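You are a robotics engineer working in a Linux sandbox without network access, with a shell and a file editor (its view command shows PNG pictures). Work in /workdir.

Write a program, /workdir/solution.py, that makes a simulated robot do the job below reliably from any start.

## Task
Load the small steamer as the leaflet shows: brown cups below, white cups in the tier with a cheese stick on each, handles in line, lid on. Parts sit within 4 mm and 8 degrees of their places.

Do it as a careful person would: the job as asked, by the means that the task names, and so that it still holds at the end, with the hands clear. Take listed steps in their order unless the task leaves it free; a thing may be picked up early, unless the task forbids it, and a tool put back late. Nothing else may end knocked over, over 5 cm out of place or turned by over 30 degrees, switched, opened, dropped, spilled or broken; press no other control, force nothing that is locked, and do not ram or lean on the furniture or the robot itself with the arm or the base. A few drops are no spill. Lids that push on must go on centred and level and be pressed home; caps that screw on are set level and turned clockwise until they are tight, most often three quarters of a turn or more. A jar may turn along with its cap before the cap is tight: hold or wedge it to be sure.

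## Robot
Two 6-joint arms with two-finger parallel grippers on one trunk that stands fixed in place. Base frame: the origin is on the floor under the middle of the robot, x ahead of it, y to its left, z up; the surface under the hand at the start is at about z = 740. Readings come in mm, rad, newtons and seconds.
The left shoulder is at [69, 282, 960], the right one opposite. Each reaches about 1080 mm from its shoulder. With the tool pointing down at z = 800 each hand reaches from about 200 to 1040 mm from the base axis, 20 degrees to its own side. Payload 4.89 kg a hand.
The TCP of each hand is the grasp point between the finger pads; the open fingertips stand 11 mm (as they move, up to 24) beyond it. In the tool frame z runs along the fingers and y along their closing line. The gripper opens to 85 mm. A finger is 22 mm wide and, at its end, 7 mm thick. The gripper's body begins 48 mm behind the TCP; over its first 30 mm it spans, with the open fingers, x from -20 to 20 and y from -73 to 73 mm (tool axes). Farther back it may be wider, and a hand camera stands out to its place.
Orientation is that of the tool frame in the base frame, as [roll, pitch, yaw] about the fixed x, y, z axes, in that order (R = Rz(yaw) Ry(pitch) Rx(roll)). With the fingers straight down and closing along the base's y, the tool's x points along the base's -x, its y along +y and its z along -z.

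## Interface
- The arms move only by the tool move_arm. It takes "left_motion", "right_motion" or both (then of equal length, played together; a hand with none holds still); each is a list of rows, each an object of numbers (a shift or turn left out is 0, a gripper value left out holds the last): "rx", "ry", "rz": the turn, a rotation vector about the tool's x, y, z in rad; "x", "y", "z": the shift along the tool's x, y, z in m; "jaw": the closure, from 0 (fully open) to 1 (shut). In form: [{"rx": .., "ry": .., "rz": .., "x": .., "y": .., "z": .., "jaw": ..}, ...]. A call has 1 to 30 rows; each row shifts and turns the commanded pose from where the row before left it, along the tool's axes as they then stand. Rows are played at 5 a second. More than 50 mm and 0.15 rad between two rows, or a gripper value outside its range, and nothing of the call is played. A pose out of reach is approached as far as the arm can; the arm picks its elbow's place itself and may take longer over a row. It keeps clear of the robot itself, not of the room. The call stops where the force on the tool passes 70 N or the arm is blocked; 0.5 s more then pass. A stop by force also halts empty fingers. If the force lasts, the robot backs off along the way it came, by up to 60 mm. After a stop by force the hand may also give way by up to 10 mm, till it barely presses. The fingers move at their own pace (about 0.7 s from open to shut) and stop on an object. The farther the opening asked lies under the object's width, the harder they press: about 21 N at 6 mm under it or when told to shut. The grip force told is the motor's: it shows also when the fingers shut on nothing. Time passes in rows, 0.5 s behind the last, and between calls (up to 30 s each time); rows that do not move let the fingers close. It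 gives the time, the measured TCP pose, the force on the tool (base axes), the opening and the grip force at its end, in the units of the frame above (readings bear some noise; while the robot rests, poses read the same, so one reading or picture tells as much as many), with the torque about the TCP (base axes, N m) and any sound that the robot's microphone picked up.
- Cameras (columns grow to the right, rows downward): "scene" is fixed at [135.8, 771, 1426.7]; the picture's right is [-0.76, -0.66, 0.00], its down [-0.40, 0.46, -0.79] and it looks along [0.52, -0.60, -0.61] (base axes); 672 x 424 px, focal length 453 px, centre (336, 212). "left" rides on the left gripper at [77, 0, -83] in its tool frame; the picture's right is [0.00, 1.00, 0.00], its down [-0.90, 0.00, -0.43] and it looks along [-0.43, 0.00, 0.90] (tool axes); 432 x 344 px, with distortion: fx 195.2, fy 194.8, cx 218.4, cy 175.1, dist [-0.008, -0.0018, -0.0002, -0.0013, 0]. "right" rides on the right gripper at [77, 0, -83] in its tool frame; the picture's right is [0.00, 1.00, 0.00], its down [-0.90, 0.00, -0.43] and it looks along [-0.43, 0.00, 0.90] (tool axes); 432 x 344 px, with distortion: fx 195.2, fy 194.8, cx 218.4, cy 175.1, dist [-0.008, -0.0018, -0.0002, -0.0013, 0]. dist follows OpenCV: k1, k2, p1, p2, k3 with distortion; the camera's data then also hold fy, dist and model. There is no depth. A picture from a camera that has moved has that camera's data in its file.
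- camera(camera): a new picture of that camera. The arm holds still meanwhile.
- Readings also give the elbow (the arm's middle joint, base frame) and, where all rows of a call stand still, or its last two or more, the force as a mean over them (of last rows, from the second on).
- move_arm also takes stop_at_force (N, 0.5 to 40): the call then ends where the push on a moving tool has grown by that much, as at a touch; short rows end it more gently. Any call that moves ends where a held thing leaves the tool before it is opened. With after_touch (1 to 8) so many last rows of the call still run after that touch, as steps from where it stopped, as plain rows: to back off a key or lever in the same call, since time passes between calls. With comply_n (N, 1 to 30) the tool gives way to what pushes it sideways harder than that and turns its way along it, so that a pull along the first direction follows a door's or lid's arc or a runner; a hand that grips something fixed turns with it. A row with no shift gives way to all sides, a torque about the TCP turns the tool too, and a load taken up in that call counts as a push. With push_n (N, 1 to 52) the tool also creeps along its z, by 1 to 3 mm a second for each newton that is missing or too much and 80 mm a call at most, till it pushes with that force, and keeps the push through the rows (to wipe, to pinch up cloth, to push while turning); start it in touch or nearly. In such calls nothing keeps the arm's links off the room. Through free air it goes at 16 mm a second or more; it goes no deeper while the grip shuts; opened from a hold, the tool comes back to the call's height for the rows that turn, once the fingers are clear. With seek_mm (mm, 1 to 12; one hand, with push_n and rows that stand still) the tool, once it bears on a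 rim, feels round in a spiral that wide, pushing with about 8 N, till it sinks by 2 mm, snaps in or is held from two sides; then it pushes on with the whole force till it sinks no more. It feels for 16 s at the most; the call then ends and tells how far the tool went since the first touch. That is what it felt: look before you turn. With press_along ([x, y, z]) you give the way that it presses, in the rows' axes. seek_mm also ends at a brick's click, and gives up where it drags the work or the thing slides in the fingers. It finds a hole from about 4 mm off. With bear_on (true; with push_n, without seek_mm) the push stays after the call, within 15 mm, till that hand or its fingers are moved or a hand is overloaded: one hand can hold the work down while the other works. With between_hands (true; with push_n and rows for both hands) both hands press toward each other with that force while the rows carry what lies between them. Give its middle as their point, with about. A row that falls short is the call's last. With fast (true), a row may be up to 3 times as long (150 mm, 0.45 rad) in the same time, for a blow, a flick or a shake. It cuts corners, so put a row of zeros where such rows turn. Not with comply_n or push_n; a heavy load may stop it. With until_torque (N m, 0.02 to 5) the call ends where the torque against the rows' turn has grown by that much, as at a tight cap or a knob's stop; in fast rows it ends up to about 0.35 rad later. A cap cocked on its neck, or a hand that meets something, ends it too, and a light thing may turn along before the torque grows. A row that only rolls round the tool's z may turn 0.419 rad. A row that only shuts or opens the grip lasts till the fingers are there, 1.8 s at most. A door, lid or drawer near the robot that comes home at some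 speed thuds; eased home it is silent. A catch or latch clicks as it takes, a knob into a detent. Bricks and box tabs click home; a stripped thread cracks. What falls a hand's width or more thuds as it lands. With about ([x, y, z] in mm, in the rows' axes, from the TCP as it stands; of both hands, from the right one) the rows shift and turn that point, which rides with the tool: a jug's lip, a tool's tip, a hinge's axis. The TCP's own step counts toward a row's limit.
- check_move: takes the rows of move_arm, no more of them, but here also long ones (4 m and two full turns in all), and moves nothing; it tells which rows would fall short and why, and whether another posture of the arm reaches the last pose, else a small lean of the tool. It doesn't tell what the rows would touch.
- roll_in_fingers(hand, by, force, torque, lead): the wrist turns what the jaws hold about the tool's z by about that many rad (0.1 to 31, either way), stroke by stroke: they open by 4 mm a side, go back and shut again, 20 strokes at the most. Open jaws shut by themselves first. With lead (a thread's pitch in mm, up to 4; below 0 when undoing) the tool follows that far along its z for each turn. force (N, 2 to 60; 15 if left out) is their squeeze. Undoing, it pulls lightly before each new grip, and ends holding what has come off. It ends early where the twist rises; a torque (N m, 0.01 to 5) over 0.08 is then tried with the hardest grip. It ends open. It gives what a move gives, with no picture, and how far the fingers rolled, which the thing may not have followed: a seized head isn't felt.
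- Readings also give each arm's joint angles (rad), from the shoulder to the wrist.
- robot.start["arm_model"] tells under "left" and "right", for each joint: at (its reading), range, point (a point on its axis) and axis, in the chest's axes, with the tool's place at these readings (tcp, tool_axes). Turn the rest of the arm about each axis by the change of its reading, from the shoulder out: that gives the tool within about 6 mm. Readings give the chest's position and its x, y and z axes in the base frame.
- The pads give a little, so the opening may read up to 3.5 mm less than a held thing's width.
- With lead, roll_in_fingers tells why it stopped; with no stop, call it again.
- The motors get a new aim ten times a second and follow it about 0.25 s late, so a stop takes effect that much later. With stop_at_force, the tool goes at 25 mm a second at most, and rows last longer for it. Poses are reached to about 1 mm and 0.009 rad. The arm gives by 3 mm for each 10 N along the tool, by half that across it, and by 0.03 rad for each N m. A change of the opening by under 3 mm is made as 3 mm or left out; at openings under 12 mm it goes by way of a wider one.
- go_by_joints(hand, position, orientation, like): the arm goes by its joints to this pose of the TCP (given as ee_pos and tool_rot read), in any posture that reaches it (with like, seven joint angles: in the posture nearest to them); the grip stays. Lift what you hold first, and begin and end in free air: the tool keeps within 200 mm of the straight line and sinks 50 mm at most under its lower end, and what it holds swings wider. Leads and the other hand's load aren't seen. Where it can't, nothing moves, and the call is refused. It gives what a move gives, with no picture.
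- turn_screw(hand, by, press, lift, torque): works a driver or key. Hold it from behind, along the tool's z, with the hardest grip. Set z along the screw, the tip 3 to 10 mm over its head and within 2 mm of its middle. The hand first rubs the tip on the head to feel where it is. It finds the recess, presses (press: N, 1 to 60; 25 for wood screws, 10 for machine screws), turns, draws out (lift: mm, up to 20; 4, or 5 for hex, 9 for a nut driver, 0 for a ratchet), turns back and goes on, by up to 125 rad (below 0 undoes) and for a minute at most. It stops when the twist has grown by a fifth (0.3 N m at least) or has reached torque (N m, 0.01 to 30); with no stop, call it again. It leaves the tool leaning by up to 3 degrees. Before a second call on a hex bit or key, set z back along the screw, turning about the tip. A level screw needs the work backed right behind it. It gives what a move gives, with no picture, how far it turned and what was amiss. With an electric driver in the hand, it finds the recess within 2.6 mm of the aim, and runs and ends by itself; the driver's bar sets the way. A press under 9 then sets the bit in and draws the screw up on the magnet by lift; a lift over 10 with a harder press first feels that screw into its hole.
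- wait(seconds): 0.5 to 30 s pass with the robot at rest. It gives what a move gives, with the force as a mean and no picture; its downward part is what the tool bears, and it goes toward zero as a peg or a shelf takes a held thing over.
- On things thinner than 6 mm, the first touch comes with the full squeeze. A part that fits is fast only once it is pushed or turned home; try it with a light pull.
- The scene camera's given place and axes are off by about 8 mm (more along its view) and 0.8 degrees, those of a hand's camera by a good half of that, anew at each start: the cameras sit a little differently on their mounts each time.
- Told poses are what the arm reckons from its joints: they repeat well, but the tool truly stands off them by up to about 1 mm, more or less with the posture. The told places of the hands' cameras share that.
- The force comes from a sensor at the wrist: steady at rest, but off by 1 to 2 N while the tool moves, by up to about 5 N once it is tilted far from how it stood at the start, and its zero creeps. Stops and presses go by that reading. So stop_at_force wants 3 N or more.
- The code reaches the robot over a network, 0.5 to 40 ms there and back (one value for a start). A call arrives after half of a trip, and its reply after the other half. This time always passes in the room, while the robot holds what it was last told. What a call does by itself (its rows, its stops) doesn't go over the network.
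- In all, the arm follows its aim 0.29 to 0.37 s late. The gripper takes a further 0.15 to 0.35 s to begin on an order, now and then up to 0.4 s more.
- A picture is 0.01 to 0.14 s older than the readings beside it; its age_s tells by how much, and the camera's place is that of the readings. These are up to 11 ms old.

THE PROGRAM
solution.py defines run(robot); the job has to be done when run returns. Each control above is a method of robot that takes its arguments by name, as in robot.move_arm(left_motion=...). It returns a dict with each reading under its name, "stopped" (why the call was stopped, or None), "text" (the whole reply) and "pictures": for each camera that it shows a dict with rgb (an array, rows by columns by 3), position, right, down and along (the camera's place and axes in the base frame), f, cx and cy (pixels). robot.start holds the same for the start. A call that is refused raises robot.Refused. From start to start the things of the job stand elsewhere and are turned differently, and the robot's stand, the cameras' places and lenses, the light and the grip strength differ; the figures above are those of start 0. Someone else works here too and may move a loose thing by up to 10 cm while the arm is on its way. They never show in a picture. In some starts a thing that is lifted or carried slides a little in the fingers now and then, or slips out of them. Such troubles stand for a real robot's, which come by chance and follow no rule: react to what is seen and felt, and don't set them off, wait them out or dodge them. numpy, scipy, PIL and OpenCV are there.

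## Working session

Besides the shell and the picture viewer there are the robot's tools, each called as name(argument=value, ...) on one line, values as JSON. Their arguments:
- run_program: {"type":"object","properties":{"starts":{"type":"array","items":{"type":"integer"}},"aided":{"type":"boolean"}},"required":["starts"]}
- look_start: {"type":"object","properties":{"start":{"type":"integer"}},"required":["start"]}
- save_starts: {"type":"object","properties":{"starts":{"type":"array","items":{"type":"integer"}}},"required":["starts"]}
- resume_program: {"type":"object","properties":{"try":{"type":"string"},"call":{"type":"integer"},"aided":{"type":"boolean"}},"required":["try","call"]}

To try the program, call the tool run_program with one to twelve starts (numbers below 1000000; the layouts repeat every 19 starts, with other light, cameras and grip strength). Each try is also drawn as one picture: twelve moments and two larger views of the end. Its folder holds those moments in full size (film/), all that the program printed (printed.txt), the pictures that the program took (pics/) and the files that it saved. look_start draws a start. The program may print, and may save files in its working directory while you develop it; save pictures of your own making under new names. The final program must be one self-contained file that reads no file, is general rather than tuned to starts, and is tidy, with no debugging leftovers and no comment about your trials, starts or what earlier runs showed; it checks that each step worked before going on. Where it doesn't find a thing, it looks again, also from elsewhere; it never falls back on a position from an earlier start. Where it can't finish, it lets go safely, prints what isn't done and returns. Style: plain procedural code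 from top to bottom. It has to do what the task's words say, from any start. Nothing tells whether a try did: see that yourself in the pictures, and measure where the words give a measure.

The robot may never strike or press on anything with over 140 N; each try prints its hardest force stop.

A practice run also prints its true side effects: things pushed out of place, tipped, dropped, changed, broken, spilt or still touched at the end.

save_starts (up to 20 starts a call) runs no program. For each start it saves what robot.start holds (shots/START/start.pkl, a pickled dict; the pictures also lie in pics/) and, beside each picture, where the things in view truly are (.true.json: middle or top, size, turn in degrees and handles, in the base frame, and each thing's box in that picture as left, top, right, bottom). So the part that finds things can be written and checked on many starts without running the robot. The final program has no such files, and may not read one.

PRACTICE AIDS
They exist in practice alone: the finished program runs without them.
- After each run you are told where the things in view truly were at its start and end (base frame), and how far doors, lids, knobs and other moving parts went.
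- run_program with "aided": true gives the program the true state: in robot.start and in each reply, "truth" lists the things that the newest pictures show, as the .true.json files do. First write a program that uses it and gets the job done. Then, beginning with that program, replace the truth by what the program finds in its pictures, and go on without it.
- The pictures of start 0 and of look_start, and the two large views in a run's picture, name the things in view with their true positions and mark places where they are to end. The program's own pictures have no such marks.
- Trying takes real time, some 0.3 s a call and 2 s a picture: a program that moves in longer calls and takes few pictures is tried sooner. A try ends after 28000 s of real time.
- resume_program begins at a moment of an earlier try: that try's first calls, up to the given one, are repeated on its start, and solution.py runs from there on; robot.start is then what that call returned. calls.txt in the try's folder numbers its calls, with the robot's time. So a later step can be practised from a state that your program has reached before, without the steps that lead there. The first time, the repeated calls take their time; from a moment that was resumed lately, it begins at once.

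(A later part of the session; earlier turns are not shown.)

```bash
cd /workdir; cat > tr.sh <<'E'
# usage: tr.sh run from to
sed -n "${2:-1},${3:-9999}p" /workdir/runs/$1/trace.txt | grep -v "meas True" | cut -c1-${4:-170}
E
sh tr.sh 011_start0 | head -120
```

```text
[ 42 s17 104] STOCK [1, 1, 1, 6, 6, 6] 36.0
[ 43 s17 114] PICK left brown cup [532.1 422.3 752. ] handicap 0.0 tilt 0 w 48.6
[ 46 s18 118]   - GONE brown cup [512.  510.7 740. ] [0.88, 0.82] err[ -3.    3.7 -12. ] tilt 0/0
[ 46 s18 118]   item [-1.7 -0.3  0. ] brown cup [530.4 422.  752. ] [0.84, 0.87] err[-0.6 -0.   0. ] tilt 0/0 
[ 49 s18 126]   jaw 41.1 -> 48.8 20.2 N z 790.1 F [0.7, 0.6, 0.2]
[ 51 s18 127]   STOP stopped in row 1 (left hand): the held thing left the tool; the commanded pose is now the measured one [530.1, 421.6, 882.0] [0.1, 0.8, -0.6] 37.8
[ 51 s18 128] TROUBLE the left hand did not get to [828. 108. 940.]: stopped in row 1 (left hand): the held thing left the tool; the commanded pose is now the measured on
[ 51 s18 128] RECOVER
[ 55 s19 138]   - GONE stick [535.  112.9 752. ] [0.88, 1.0] err[2.  0.9 0.5] yaw+1 tilt 0/0
[ 55 s19 138]   insp pot [775.1  78.3 821.3] 0 err[-0.9  0.3  0.2] yaw-0 tilt 0/0 
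[ 58 s20 149]   insp tier [779.  392.5 755.3] 0 err[-0.  -0.5 -0.3] yaw+0 tilt 0/0 
[ 61 s21 157]   insp lid [ 779.4 -225.7  752. ] 0 err[0.4 1.3 0.5] tilt 0/0 
[ 64 s22 164]   + NEW brown cup [515.8 506.6 752. ] [0.92, 0.77] err[ 0.8 -0.4  0. ] tilt 0/0
[ 64 s22 164]   + NEW brown cup [552.2 398.6 770.3] [0.92, 0.86] err[-0.5 -0.  -0.4] tilt 81/78
[ 71 s25 180]   + NEW stick [534.6 113.4 752. ] [0.88, 1.0] err[1.6 1.4 0.5] yaw-3 tilt 0/0
[ 72 s25 186] PICK left brown cup [515.8 506.6 752. ] handicap 0.0 tilt 0 w 48.6
[ 75 s26 189]   item [-0.7  0.2  0. ] brown cup [515.1 506.8 752. ] [0.9, 0.88] err[ 0.1 -0.2  0. ] tilt 0/0 
[ 78 s26 197]   jaw 41.1 -> 49.5 20.8 N z 790.1 F [0.6, 0.3, -0.5]
[ 79 s26 197]   STOP stopped in row 4 (left hand): the held thing left the tool; the commanded pose is now the measured one [515.3, 506.6, 869.2] [0.5, 0.3, -0.3] 38.6
[ 82 s27 204] TROUBLE the brown cup has slipped out
[ 82 s27 204] RECOVER
[ 84 s28 206]   insp pot [775.5  77.5 821.1] 0 err[-0.5 -0.5  0. ] yaw+0 tilt 0/0 
[ 86 s29 209]   insp tier [778.4 393.1 756.1] 0 err[-0.6  0.1  0.5] yaw+0 tilt 0/0 
[ 89 s30 217]   insp lid [ 779.4 -225.6  752. ] 0 err[0.4 1.4 0.5] tilt 0/0 
[106 s37 265]   + NEW brown cup [530.1 477.8 770.3] [0.77, 0.88] err[-1.2  1.1 -0.4] tilt 81/78
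[106 s37 265] PICK left brown cup [628.2 483.  752. ] handicap 0.0 tilt 0 w 48.6
[109 s38 272]   item [0.5 0.1 0. ] brown cup [628.7 483.2 752. ] [0.83, 0.88] err[-0.3 80.2  0. ] tilt 0/0 
[112 s38 280]   jaw 41.1 -> 48.0 20.6 N z 789.5 F [0.7, 0.8, 0.1]
[116 s39 286]   load [-0.5  0.4 -0.8] [-0.1 -1.   0. ] brown cup [825.2 106.5 899.8] 0.83 err[ 196.  -216.7  147.8] tilt 1/0
[120 s39 293]   jaw 54.6 -> 54.2 0.1 N z 859.9 F [0.3, 0.7, -0.2]
[123 s40 296]   item [-0.2  0.  -0. ] brown cup [827.6 107.7 821.1] [0.91, 0.89] err[ 198.6 -215.3   69.1] tilt 0/0 GOAL d[-0.2 -0.1  0. ] yaw-0.0
[123 s40 296] PICK left brown cup [629.4 323.5 752. ] handicap 0.0 tilt 0 w 48.6
[126 s41 300]   item [-1.1 -0.9  0. ] brown cup [628.2 322.6 752. ] [0.83, 0.88] err[-0.8 -0.4  0. ] tilt 0/0 
[129 s41 308]   jaw 41.1 -> 48.0 20.4 N z 789.8 F [0.8, 0.4, -0.2]
[133 s42 314]   load [-0.9  0.2 -0.2] [ 0.  -1.5 -0. ] brown cup [828.3  48.1 902. ] 0.89 err[ 0.  -0.5 -0. ] tilt 2/0
[137 s42 323]   jaw 54.6 -> 54.2 0.1 N z 860.3 F [0.1, 0.4, -0.3]
[140 s43 326]   item [-0.2  0.9  0. ] brown cup [827.5  48.8 821.5] [0.95, 0.8] err[ 0.5 -0.2 -0.5] tilt 0/0 GOAL d[-0.5  1.   0. ] yaw+0.0
[140 s43 326] PICK left brown cup [550.1 322.5 752. ] handicap 0.0 tilt 0 w 48.6
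[143 s44 330]   item [1.5 1.5 0. ] brown cup [551.6 324.1 752. ] [0.89, 0.68] err[0.6 1.1 0. ] tilt 0/0 
[146 s44 338]   jaw 41.1 -> 49.1 20.3 N z 789.9 F [0.4, 0.4, -0.5]
[150 s45 343]   load [-0.8  0.2 -0.7] [ 0.3 -1.6  0. ] brown cup [776.8 137.7 903.3] 0.87 err[0.6 0.2 0.3] tilt 2/0
[154 s45 351]   jaw 54.6 -> 54.2 0.1 N z 860.4 F [0.3, 0.3, -0.1]
[157 s46 354]   item [ 0.1  0.3 -0.2] brown cup [776.3 138.3 821.3] [0.93, 0.75] err[ 0.3  0.3 -0.7] tilt 0/0 GOAL d[0.3 0.4 0. ] yaw+0.0
[157 s46 354] PICK left brown cup [629.2 403.9 752. ] handicap 0.0 tilt 0 w 48.6
[160 s47 358]   item [-0.7 -0.4  0. ] brown cup [628.5 403.5 752. ] [0.85, 0.84] err[-0.5  0.5  0. ] tilt 0/0 
[163 s47 366]   jaw 41.1 -> 49.5 20.4 N z 790.1 F [0.3, -0.1, 0.3]
[167 s48 372]   load [-0.8  0.2 -1. ] [ 0.2 -1.7  0. ] brown cup [774.9  17.8 900.9] 0.89 err[-0.4 -0.6  0.9] tilt 2/0
[171 s48 379]   jaw 54.6 -> 55.0 0.0 N z 860.3 F [0.7, 0.6, -0.3]
[174 s49 382]   item [-0.   0.8  0.4] brown cup [775.6  18.3 821.7] [0.92, 0.86] err[-0.4 -0.7 -0.3] tilt 0/0 GOAL d[0.1 0.6 0. ] yaw+0.0
[174 s49 382] PICK left brown cup [552.5 399.4 770.3] handicap 0.27 tilt 35 w 48.6
[177 s50 389]   item [0. 0. 0.] brown cup [552.5 399.4 770.3] [0.88, 0.85] err[-0.5  0.5 -0.4] tilt 81/78 
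[180 s50 396]   jaw 41.1 -> 48.4 19.8 N z 782.9 F [0.8, 1.0, 3.4]
[184 s51 404]   load [ 1.1  0.5 -1.2] [0.3 1.9 0. ] brown cup [722.2 107.7 903.4] 0.95 err[ 0.6 -0.   0.4] tilt 2/7
[188 s51 412]   jaw 54.6 -> 54.2 0.0 N z 862.3 F [0.7, 0.2, 2.1]
[191 s52 414]   item [-0.5 -0.3 -0.1] brown cup [723.3 107.8 821.8] [0.94, 0.66] err[ 0.3 -0.2 -0.2] tilt 0/0 GOAL d[-0.3 -0.1  0. ] yaw+0.0
[191 s52 414] PICK left brown cup [531.4 476.7 770.3] handicap 0.4 tilt 25 w 48.6
[194 s53 421]   item [-0.2  1.2  0. ] brown cup [531.2 477.9 770.3] [0.74, 0.8] err[-0.1  1.3 -0.4] tilt 81/78 
[197 s53 429]   jaw 41.1 -> 48.4 20.5 N z 777.3 F [0.4, 1.4, 2.5]
[201 s54 435]   load [-2.4  0.7  0.6] [ 0.8 -4.4  0. ] brown cup [727.   46.5 904.6] 0.78 err[ 1.6 -0.3 -0.5] tilt 5/4
[203 s55 440]   load [ 0.5 -1.   0.5] [-0.1  0.8  0. ] brown cup [726.5  47.8 900.8] 0.88 err[-0.7  1.  -1.2] tilt 1/1
[207 s55 449]   jaw 54.6 -> 54.2 0.0 N z 864.2 F [0.4, 0.6, 0.9]
[210 s56 451]   item [ 0.9 -0.7 -0.7] brown cup [725.   47.2 820.6] [0.85, 0.9] err[-0.   0.2 -1.4] tilt 0/0 GOAL d[ 1.5 -1.3  0. ] yaw-0.0
[212 s57 455]   insp pot [775.9  77.5 821.4] 0 err[-0.1 -0.5  0.3] yaw+0 tilt 0/0 
[212 s57 455] DONE brown cup
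[212 s57 455]       brown cup [827.8 107.5 821.4] [0.93, 0.85] err[ 0.8 58.5 -0.6] tilt 0/0 GOAL d[ 0.  -0.2  0. ] yaw-0.0
[212 s57 455]       brown cup [827.7  48.5 821.4] [0.93, 0.84] err[ 0.7 -0.5 -0.6] tilt 0/0 GOAL d[-0.3  0.7  0. ] yaw+0.0
[212 s57 455]       brown cup [775.7 137.9 821.4] [0.94, 0.85] err[-0.3 -0.1 -0.6] tilt 0/0 GOAL d[0.  0.3 0. ] yaw+0.0
[212 s57 455]       brown cup [776.4  17.2 821.4] [0.79, 0.91] err[ 0.4 -1.8 -0.6] tilt 0/0 GOAL d[ 0.3 -0.3  0. ] yaw+0.0
[212 s57 455]       brown cup [723.7 107.2 821.4] [0.95, 0.76] err[ 0.7 -0.8 -0.6] tilt 0/0 GOAL d[-0.1 -0.1  0. ] yaw+0.0
[212 s57 455]       brown cup [725.5  46.7 821.4] [0.88, 0.47] err[ 0.5 -0.3 -0.6] tilt 0/0 GOAL d[ 1.4 -0.6  0. ] yaw-0.0
[215 s58 468]   insp pot [774.9  78.1 821.4] 0 err[-1.1  0.1  0.3] yaw-0 tilt 0/0 
[216 s58 476] PICK left tier [778.4 393.1 756.1] handicap 0.0 tilt 0 w 4.0
[219 s59 479]   item [ 0.9 -0.2  0. ] tier [779.3 392.9 756.1] 0 err[ 0.3 -0.1  0.5] yaw+0 tilt 0/0 
[222 s59 484]   jaw 0.0 -> 4.3 17.8 N z 812.0 F [0.4, 1.1, -0.4]
[226 s60 489]   load [1.1 0.3 3. ] [ 0.1 -0.7  1.2] tier [775.   77.7 913.5] [21, 45, 21] err[ 0.6  0.5 -0.1] yaw+0 tilt 1/1
[230 s60 497]   jaw 20.0 -> 19.9 0.1 N z 927.3 F [0.5, 0.2, -0.4]
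[234 s61 501]   insp tier [774.7  77.  870.4] 0 err[-0.2 -1.  -0.2] yaw+1 tilt 0/0 GOAL d[-0.2 -1.1 -0.1] yaw+0.0
[234 s61 501] DONE tier
[234 s61 501]       tier [774.7  77.  870.4] 0 err[-0.2 -1.  -0.2] yaw+1 tilt 0/0 GOAL d[-0.2 -1.1 -0.1] yaw+0.0
[234 s61 501] PICK left white cup [ 626.8 -109.1  752. ] handicap 0.0 tilt 0 w 48.6
[237 s62 505]   item [0. 2. 0.] white cup [ 626.9 -107.1  752. ] [0.59, 1.0] err[-0.1 -0.1  0. ] tilt 0/0 
[240 s62 513]   jaw 41.1 -> 48.8 20.4 N z 790.6 F [0.8, 0.1, -0.5]
[244 s63 518]   load [ 1.3  0.1 -2.6] [-0.1 -2.7  0. ] white cup [825.4 106.  957.4] 0.5 err[-1.1 -1.3  3.4] tilt 2/0
[248 s63 526] TROUBLE the white cup did not go down into its place
[248 s63 526] RECOVER
[251 s64 534]   insp lid [ 779.3 -225.7  752. ] 0 err[0.3 1.3 0.5] tilt 0/0 
[253 s65 540]   insp tier [773.9  77.8 870.1] 0 err[-1.1 -0.2 -0.5] yaw-0 tilt 0/0 GOAL d[-0.4 -1.2 -0.1] yaw+0.0
[257 s66 551]   load [-0.6  0.2 -0.6] [ 0.1 -1.7  0. ] white cup [654.5 240.4 838.1] 0.49 err[-1.9 -0.9  4.1] tilt 2/1
[261 s66 560] TROUBLE the white cup did not go down into its place
[261 s66 560] RECOVER
[265 s67 569]   insp lid [ 779.2 -225.6  752. ] 0 err[0.2 1.4 0.5] tilt 0/0 
[267 s68 575]   insp tier [774.1  78.  870.4] 0 err[-0.9 -0.  -0.2] yaw-0 tilt 0/0 GOAL d[-0.4 -1.2 -0.1] yaw+0.0
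[271 s69 586]   load [-0.6 -0.  -0.2] [-0.2 -1.4  0. ] white cup [654.9 238.8 836.6] 0.51 err[-1.5 -1.5  3.6] tilt 2/1
[275 s69 593] TROUBLE the white cup did not go down into its place
[275 s69 593] RECOVER
[279 s70 603]   insp lid [ 778.9 -225.4  752. ] 0 err[-0.1  1.6  0.5] tilt 0/0 
[281 s71 608]   insp tier [773.7  77.7 869.9] 0 err[-1.3 -0.3 -0.7] yaw-0 tilt 0/0 GOAL d[-0.4 -1.2 -0.1] yaw+0.0
[285 s72 620]   load [-0.6  0.  -0.2] [ 0.  -1.4  0. ] white cup [654.6 238.5 837.5] 0.51 err[-1.7 -0.7  4.5] tilt 1/1
[289 s72 628] TROUBLE the white cup did not go down into its place
[289 s72 628] RECOVER
[293 s73 638]   insp lid [ 779.2 -225.3  752. ] 0 err[0.2 1.7 0.5] tilt 0/0 
[295 s74 643]   insp tier [773.9  77.5 870.1] 0 err[-1.1 -0.5 -0.5] yaw-0 tilt 0/0 GOAL d[-0.4 -1.2 -0.1] yaw+0.0
[299 s75 654]   load [ 0.   0.8 -0. ] [-1.6  0.2  0. ] white cup [653.6 238.7 837.1] 0.41 err[-2.2 -2.6  5.1] tilt 1/6
[301 s75 655]   STOP stopped in row 2 (left hand): the force on the tool changed by as much as was asked; the commanded pose now lies on the row's line, as far along as t
[302 s75 661] TROUBLE the white cup did not go down into its place
[302 s75 661] RECOVER
[306 s76 670]   insp lid [ 779.1 -225.9  752. ] 0 err[0.1 1.1 0.5] tilt 0/0 
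[308 s77 676]   insp tier [773.8  78.2 870.1] 0 err[-1.2  0.2 -0.5] yaw-0 tilt 0/0 GOAL d[-0.4 -1.2 -0.1] yaw+0.0
[312 s78 687]   load [-1.2  0.9  0.6] [-1.8 -1.2  0. ] white cup [655.1 240.  836.5] 0.47 err[-1.  -1.5  4.5] tilt 2/4
[314 s78 688]   STOP stopped in row 2 (left hand): the force on the tool changed by as much as was asked; the commanded pose now lies on the row's line, as far along as t
[315 s78 694] TROUBLE the white cup did not go down into its place
[315 s78 694] RECOVER
[319 s79 703]   insp lid [ 779.2 -226.   752. ] 0 err[0.2 1.  0.5] tilt 0/0 
[321 s80 709]   insp tier [773.9  78.  870.1] 0 err[-1.1  0.  -0.5] yaw-0 tilt 0/0 GOAL d[-0.4 -1.2 -0.1] yaw+0.0
[325 s81 719]   load [-0.2  0.4  0. ] [-0.9 -0.1  0. ] white cup [654.4 239.2 837.2] 0.48 err[-1.5 -1.   4.2] tilt 1/3
[329 s81 727] TROUBLE the white cup did not go down into its place
[329 s81 727] RECOVER
[333 s82 737]   insp lid [ 778.9 -225.8  752. ] 0 err[-0.1  1.2  0.5] tilt 0/0 
[335 s83 743]   insp tier [773.9  77.9 869.9] 0 err[-1.1 -0.1 -0.7] yaw-0 tilt 0/0 GOAL d[-0.4 -1.2 -0.1] yaw+0.0
[339 s84 754]   load [0.  0.2 0. ] [-0.7  0.1  0. ] white cup [653.5 238.7 837.2] 0.49 err[-1.4 -0.5  4.2] tilt 1/3
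```

```bash
cd /workdir && wc -l src/*.py dev/*.py && cat src/a_head.py
```

```text
  322 src/a_head.py
  233 src/b_cam.py
  328 src/c_see.py
   97 src/d_plan.py
  181 src/e_track.py
  278 src/f_job.py
   12 dev/lint.py
   15 dev/mont.py
   14 dev/off.py
   60 dev/vlib.py
  116 dev/wrap.py
   34 dev/x1.py
   27 dev/x2.py
   50 dev/x3.py
   20 dev/x4.py
   28 dev/x5.py
   28 dev/x6.py
   25 dev/x7.py
   45 dev/xlib.py
 1913 total
"""Load the small steamer in the leaflet's order.

Six brown cups go into the rings of the pot, the tier goes on with its handles in line, six white cups go into
its rings, a cheese stick is laid on each of them along the circle of cups, and the lid goes on.

Lengths are in mm and angles in degrees. A thing is a dict of its kind, its origin p and its axes R. The origin
is the middle of its foot, or for the pot and the tier the middle of the perforated plate.
"""
from types import SimpleNamespace

import cv2
import numpy as np
from scipy.optimize import least_squares, minimize
from scipy.spatial.transform import Rotation

HANDS = ("left", "right")
X, Y, Z = np.eye(3)

# The robot.
ARM_REACH = 808.0
ARM_OFFSET = {"left": -134.0, "right": 134.0}
WRIST_LINK, WRIST_TO_TCP = 100.0, 242.0
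ROLL_LIMIT = 171.0
FULL_OPENING = 85.0

# The things.
BIG, CUPS = ("pot", "tier", "lid"), ("brown cup", "white cup")
SMALL = (*CUPS, "stick")
TABLE_Z = 740.0
BOARD_HALF, BOARD_THICKNESS = np.array([198.5, 460.0]), 12.0
LEAFLET_HEIGHT = 290.0
PLATE_HEIGHT = {"pot": 69.6, "tier": 3.6}
RIM_OVER_PLATE = {"pot": 55.4, "tier": 62.4}
TIER_OVER_POT = 49.0
RIM_RADIUS, HANDLE_RADIUS, SEAT_RADIUS = 110.5, 142.0, 60.0
CUP_HEIGHT, CUP_RIM, CUP_MOUTH, CUP_FOOT, BATTER_HEIGHT = 30.0, 24.3, 22.1, 18.5, 25.0
CUP_LYING_TILT = 81.0
STICK_SIZE = np.array([13.0, 24.0, 11.0])
LID_RADIUS, LID_SKIRT, LID_HEIGHT = 111.0, 10.0, 109.0
LID_CIRCLES = ((LID_RADIUS, 11.5), (80.5, 51.5), (53.0, 69.5))
KNOB_RADIUS, KNOB_MIDDLE = 16.5, 101.0

# How high the hand waits over a thing, and the room beside each finger when taking it and when letting it go.
HOVER = {"brown cup": 80.0, "white cup": 85.0, "stick": 60.0, "tier": 45.0, "lid": 35.0}
PLAY = {"brown cup": (9, 3), "white cup": (9, 3), "stick": (7, 3), "tier": (11, 8), "lid": (14, 10)}

state = SimpleNamespace()


class Trouble(Exception):
    """A step did not work out."""


# ---------------------------------------------------------------- geometry

def turn(axis, degrees):
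    """Rotation matrix, or a stack of them, about a unit axis."""
    return Rotation.from_rotvec(np.multiply.outer(np.radians(degrees), axis)).as_matrix()


def circle(radius, degrees, z=0.0):
    a = np.radians(degrees)
    return np.stack(np.broadcast_arrays(radius * np.cos(a), radius * np.sin(a), z), -1)


def heading(v):
    return np.degrees(np.arctan2(v[..., 1], v[..., 0]))


def wrap(degrees, period=360.0):
    return (degrees + period / 2) % period - period / 2


def length(v):
    return np.linalg.norm(v, axis=-1)


def gap(a, b):
    """Distance as seen from above."""
    return length(np.asarray(a)[..., :2] - np.asarray(b)[..., :2])


def swing(a, b):
    """Rotation vector that takes the unit vector a to b by the shortest way."""
    axis = np.cross(a, b)
    return axis * np.arctan2(length(axis), a @ b) / max(length(axis), 1e-9)


def placed(points, p, R):
    """Points of a body at one pose, or at a stack of poses."""
    return np.asarray(p)[..., None, :] + points @ np.swapaxes(R, -1, -2)


def thing(kind, p, R):
    return {"kind": kind, "p": np.array(p, float), "R": np.array(R, float)}


def known(*kinds):
    return [item for item in state.things if item["kind"] in kinds]


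def yaw_of(item):
    return heading(item["R"][:, 0])


def tilt_of(item):
    return np.degrees(np.arccos(np.clip(item["R"][2, 2], -1, 1)))


def pointing_down(yaw, tilt):
    """Tool axes with a level closing line; a positive tilt lowers the camera."""
    return turn(Z, yaw) @ turn(Y, -np.asarray(tilt)) @ np.diag([-1.0, 1.0, -1.0])


def board_distance(points):
    """Distance outside the board's outline as seen from above; negative within it."""
    local = (np.asarray(points) - state.board["p"]) @ state.board["R"]
    return (abs(local[..., :2]) - BOARD_HALF).max(-1)


def leaflet_distance(points):
    """Distance in front of the plane in which the leaflet leans behind the board."""
    local = (np.asarray(points) - state.board["p"]) @ state.board["R"]
    return BOARD_HALF[0] + 30 + 0.25 * local[..., 2] - local[..., 0]


# ---------------------------------------------------------------- reach and clearance

def arm_posture(hand, p, R):
    """How far the arm is stretched, its wrist roll and where its wrist joints are, for tool poses."""
    wrist = p - WRIST_TO_TCP * R[..., 2]
    out = wrist - state.shoulder[hand]
    plane = heading(out) - np.degrees(np.arcsin(np.clip(ARM_OFFSET[hand] / length(out[..., :2]), -1, 1)))
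    across = circle(1.0, plane + 90)
    link = np.cross(R[..., 2], across)
    link /= length(link)[..., None]
    inner = wrist - WRIST_LINK * link
    forearm_end = inner - ARM_OFFSET[hand] * across
    roll = np.degrees(np.arctan2((link * R[..., 1]).sum(-1), -(link * R[..., 0]).sum(-1)))
    return length(forearm_end - state.shoulder[hand]), roll, np.stack([inner, forearm_end], -2)


def reachable(hand, p, R, spare=0.0):
    stretch, roll, _ = arm_posture(hand, p, R)
    return (stretch < ARM_REACH - spare) & (stretch > 220) & (abs(roll) < ROLL_LIMIT - spare / 2)


def fingertip(opening):
    """How far the fingertips stand beyond the TCP; the fingers' links carry them forward as they close."""
    return 11 + 0.92 * (np.sqrt(57.15 ** 2 - (opening / 2 - 4.9) ** 2) - 43)


def hand_balls(opening):
    """The hand as balls (x, y, z, radius) in the tool frame."""
    tip, half = fingertip(opening), opening / 2
    bend = np.arccos((half - 4.9) / 57.15) - 0.853
    knuckle = np.array([30.6 + 31.8 * np.cos(bend - 0.13), -83.4 + 31.8 * np.sin(bend - 0.13)])
    joint = np.array([half + 25, tip - 51])
    finger = [(x, half + 6 + 0.18 * back, tip - back, 1) for x in (-10, -5, 0, 5, 10) for back in range(1, 38, 6)]
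    for a, b, x, radius in (((half + 8, tip - 45), joint, 6, 7.5), (joint, knuckle, 6, 7.5),
                            ((half + 8, tip - 45), (13, -77), 12.5, 6)):
        finger += [(side * x, y, z, radius) for y, z in np.linspace(a, b, 5) for side in (-1, 1)]
    body = [(0, 0, -98, 38), (0, 0, -130, 40), (0, 0, -165, 42), (0, 0, -205, 50), (0, 0, -242, 60),
            (82, 0, -94, 22), (58, 0, -112, 12), (-46, 0, -103, 25)]
    return np.vstack([finger, np.array(finger) * [1, -1, 1, 1], body])


def outline(item):
    """A thing as upright rings (x, y, radius, half width, top); a ring of radius 0 is a solid post."""
    kind, p, R = item["kind"], item["p"], item["R"]
    x, y, z = p
    if kind in RIM_OVER_PLATE:
        top = z + RIM_OVER_PLATE[kind]
        handles = [(side * r, t, 0) for side in (-1, 1) for r in (122, HANDLE_RADIUS) for t in (-26, -9, 9, 26)]
        return ([(x, y, RIM_RADIUS - 1.8, 1.8, top), (x, y, 0, RIM_RADIUS, z + 3)]
                + [(*h[:2], 0, 10, top - 4) for h in placed(np.array(handles), p, R)])
    if kind == "lid":
        steps = ((LID_RADIUS, 30), (100, 48), (82, 64), (58, 77), (30, 81), (KNOB_RADIUS, LID_HEIGHT))
        return [(x, y, 0, radius, z + top) for radius, top in steps]
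    if kind == "stick":
        return [(*q[:2], 0, 8, q[2] + 6) for q in placed(np.array([[0, -6, 5.5], [0, 6, 5.5]]), p, R)]
    middle = p + R[:, 2] * CUP_HEIGHT / 2
    lean = np.sin(np.radians(tilt_of(item)))
    return [(*middle[:2], 0, CUP_RIM + 4 * lean, middle[2] + CUP_HEIGHT / 2 + 12 * lean)]


def obstacles(without=()):
    rings = [(0, 0, 0, 1e5, state.table)]
    for item in state.things:
        if not any(item is other for other in without):
            rings += outline(item)
    return np.array(rings, float)


def balls_at(hand, p, R, balls):
    """Middles and radii of the hand's balls and of the wrist joints at a stack of tool poses."""
    centres = np.concatenate([placed(balls[:, :3], p, R), arm_posture(hand, p, R)[2]], -2)
    return centres, np.append(balls[:, 3], [62, 62])


def beside(centres, rings):
    """Distance of each point from each ring as seen from above."""
    away = np.hypot(centres[..., 0, None] - rings[:, 0], centres[..., 1, None] - rings[:, 1])
    return abs(away - rings[:, 2]) - rings[:, 3]


def clearance(hand, p, R, opening, rings):
    """Room from the hand to each ring, the board and the leaflet, at a stack of tool poses and on the way down."""
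    centres, radii = balls_at(hand, p, R, hand_balls(opening))
    side = np.concatenate([beside(centres, rings), np.stack([board_distance(centres), leaflet_distance(centres)], -1)], -1)
    over = centres[..., 2, None] - np.append(rings[:, 4], [state.board["p"][2], state.table + LEAFLET_HEIGHT])
    room = np.where((side > 0) & (over > 0), np.hypot(side, over), np.maximum(side, over))
    return (room - radii[:, None]).min(-2)


# ---------------------------------------------------------------- moving

def tool_pose(hand):
    axes = Rotation.from_euler("xyz", state.reading[hand + "_tool_rot"]).as_matrix()
    return np.array(state.reading[hand + "_ee_pos"], float), axes


def opening_of(hand):
    return state.reading[hand + "_opening"]


def move_through(hand, poses, step=45.0, opening=None, **options):
    """Move along straight lines through the poses. Returns why the robot stopped early, or None."""
    p, R = tool_pose(hand)
    rows = []
    for to_p, to_R in poses:
        twist = Rotation.from_matrix(R.T @ to_R).as_rotvec()
        count = int(max(length(to_p - p) / step, length(twist) / 0.145)) + 1
        for _ in range(count):
            shift = R.T @ (to_p - p) / count / 1000
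            rows.append(dict(zip(("x", "y", "z", "rx", "ry", "rz"), map(float, [*shift, *twist / count]))))
            R = R @ Rotation.from_rotvec(twist / count).as_matrix()
        p = to_p
    if opening is not None:
        rows[0]["jaw"] = float(np.clip(1 - opening / FULL_OPENING, 0, 1))
    for first in range(0, len(rows), 30):
        state.reading = state.robot.move_arm(**{hand + "_motion": rows[first:first + 30]}, **options)
        if state.reading["stopped"]:
            return state.reading["stopped"]
    return None


def set_opening(hand, opening):
    row = {"jaw": float(np.clip(1 - opening / FULL_OPENING, 0, 1))}
    state.reading = state.robot.move_arm(**{hand + "_motion": [row]})


def route(hand, start, goal, balls, rings, axis):
    """Poses that lead from start to goal above everything, or None.

    The hand twists about the given axis, which rides with it, so that a load that is upright stays so.
    """
    (p0, R0), (p1, R1) = start, goal
    lean = swing(axis, R1 @ R0.T @ axis)
    rest = Rotation.from_rotvec(lean).inv() * Rotation.from_matrix(R1 @ R0.T)
    short = np.degrees(rest.as_rotvec() @ axis)
    inward = circle(1.0, heading(state.shoulder[hand] - (p0 + p1) / 2))
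    floor = state.board["p"][2] + (LID_HEIGHT + 15 if gap(p0, p1) > 60 else 0)
    for bulge in (0, 60, 120, 200):
        for twist in (short, short - np.copysign(360, short)):
            steps = int(max((gap(p0, p1) + 2 * bulge) / 35, (abs(twist) + np.degrees(length(lean))) / 8)) + 2
            s = np.linspace(0, 1, steps)
            R = Rotation.from_rotvec(np.outer(s, lean)).as_matrix() @ turn(axis, s * twist) @ R0
            p = p0 + np.outer(s, p1 - p0) + np.outer(np.sin(np.pi * s) * bulge, inward)
            centres, radii = balls_at(hand, p, R, balls)
            near = beside(centres, rings) < radii[:, None] + 25
            tops = np.maximum(np.where(near, rings[:, 4] + 15, 0).max(-1), floor)
            needed = p[:, 2] + (tops + radii - centres[..., 2]).max(-1)
            needed = np.max([needed, np.append(needed[1:], 0), np.append(0, needed[:-1])], 0)
            p[:, 2] = np.maximum(p[:, 2], needed)
            roll = arm_posture(hand, p, R)[1]
            if reachable(hand, p, R)[1:].all() and abs(np.diff(roll)).max() < 90:
                return list(zip(p, R))
    return None


def travel(hand, p, R, opening=None, load=None):
    """Go up, across and down to a pose; load is the held thing, in the tool frame."""
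    start = tool_pose(hand)
    balls = hand_balls(max(opening_of(hand), opening or 0))
    if load:
        balls = np.vstack([balls, load_balls(load)])
    rings = obstacles()
    rings[:, 3] += rings[:, 2]
    rings[:, 2] = 0
    poses = route(hand, start, (p, R), balls, rings, start[1] @ (load["R"][:, 2] if load else Z))
    if poses is None:
        raise Trouble(f"the {hand} hand has no way to {np.round(p)}")
    step = 36.0 if load else 48.0
    stopped = poses[0][0][2] > start[0][2] + 4 and move_through(hand, poses[:1], step)
    stopped = stopped or move_through(hand, poses[1:], step, opening)
    stopped = stopped or poses[-1][0][2] > p[2] + 1 and move_through(hand, [(p, R)], step)
    if stopped or length(tool_pose(hand)[0] - p) > 8:
        raise Trouble(f"the {hand} hand did not get to {np.round(p)}: {stopped}")


def load_balls(load):
    radius = {"tier": HANDLE_RADIUS, "lid": LID_RADIUS, "stick": 10.0}.get(load["kind"], CUP_RIM)
    disc = np.vstack([circle(radius * share, np.arange(0, 360, 20)) for share in (0.5, 1)])
    return np.column_stack([placed(disc, load["p"], load["R"]), np.full(len(disc), 4.0)])


def park(hand):
    place = state.shoulder[hand] + [340, -ARM_OFFSET[hand] * 0.6, 110]
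    R = pointing_down(-ARM_OFFSET[hand] / 5, 0)
    if length(tool_pose(hand)[0] - place) < 10:
        return
    if state.held and state.held.hand == hand:
        travel(hand, place, tool_pose(hand)[1], load=state.held.load)
    else:
        travel(hand, place, R, FULL_OPENING)


def use(hand):
    """Make room for one hand by parking the other."""
    park(HANDS[1 - HANDS.index(hand)])
```

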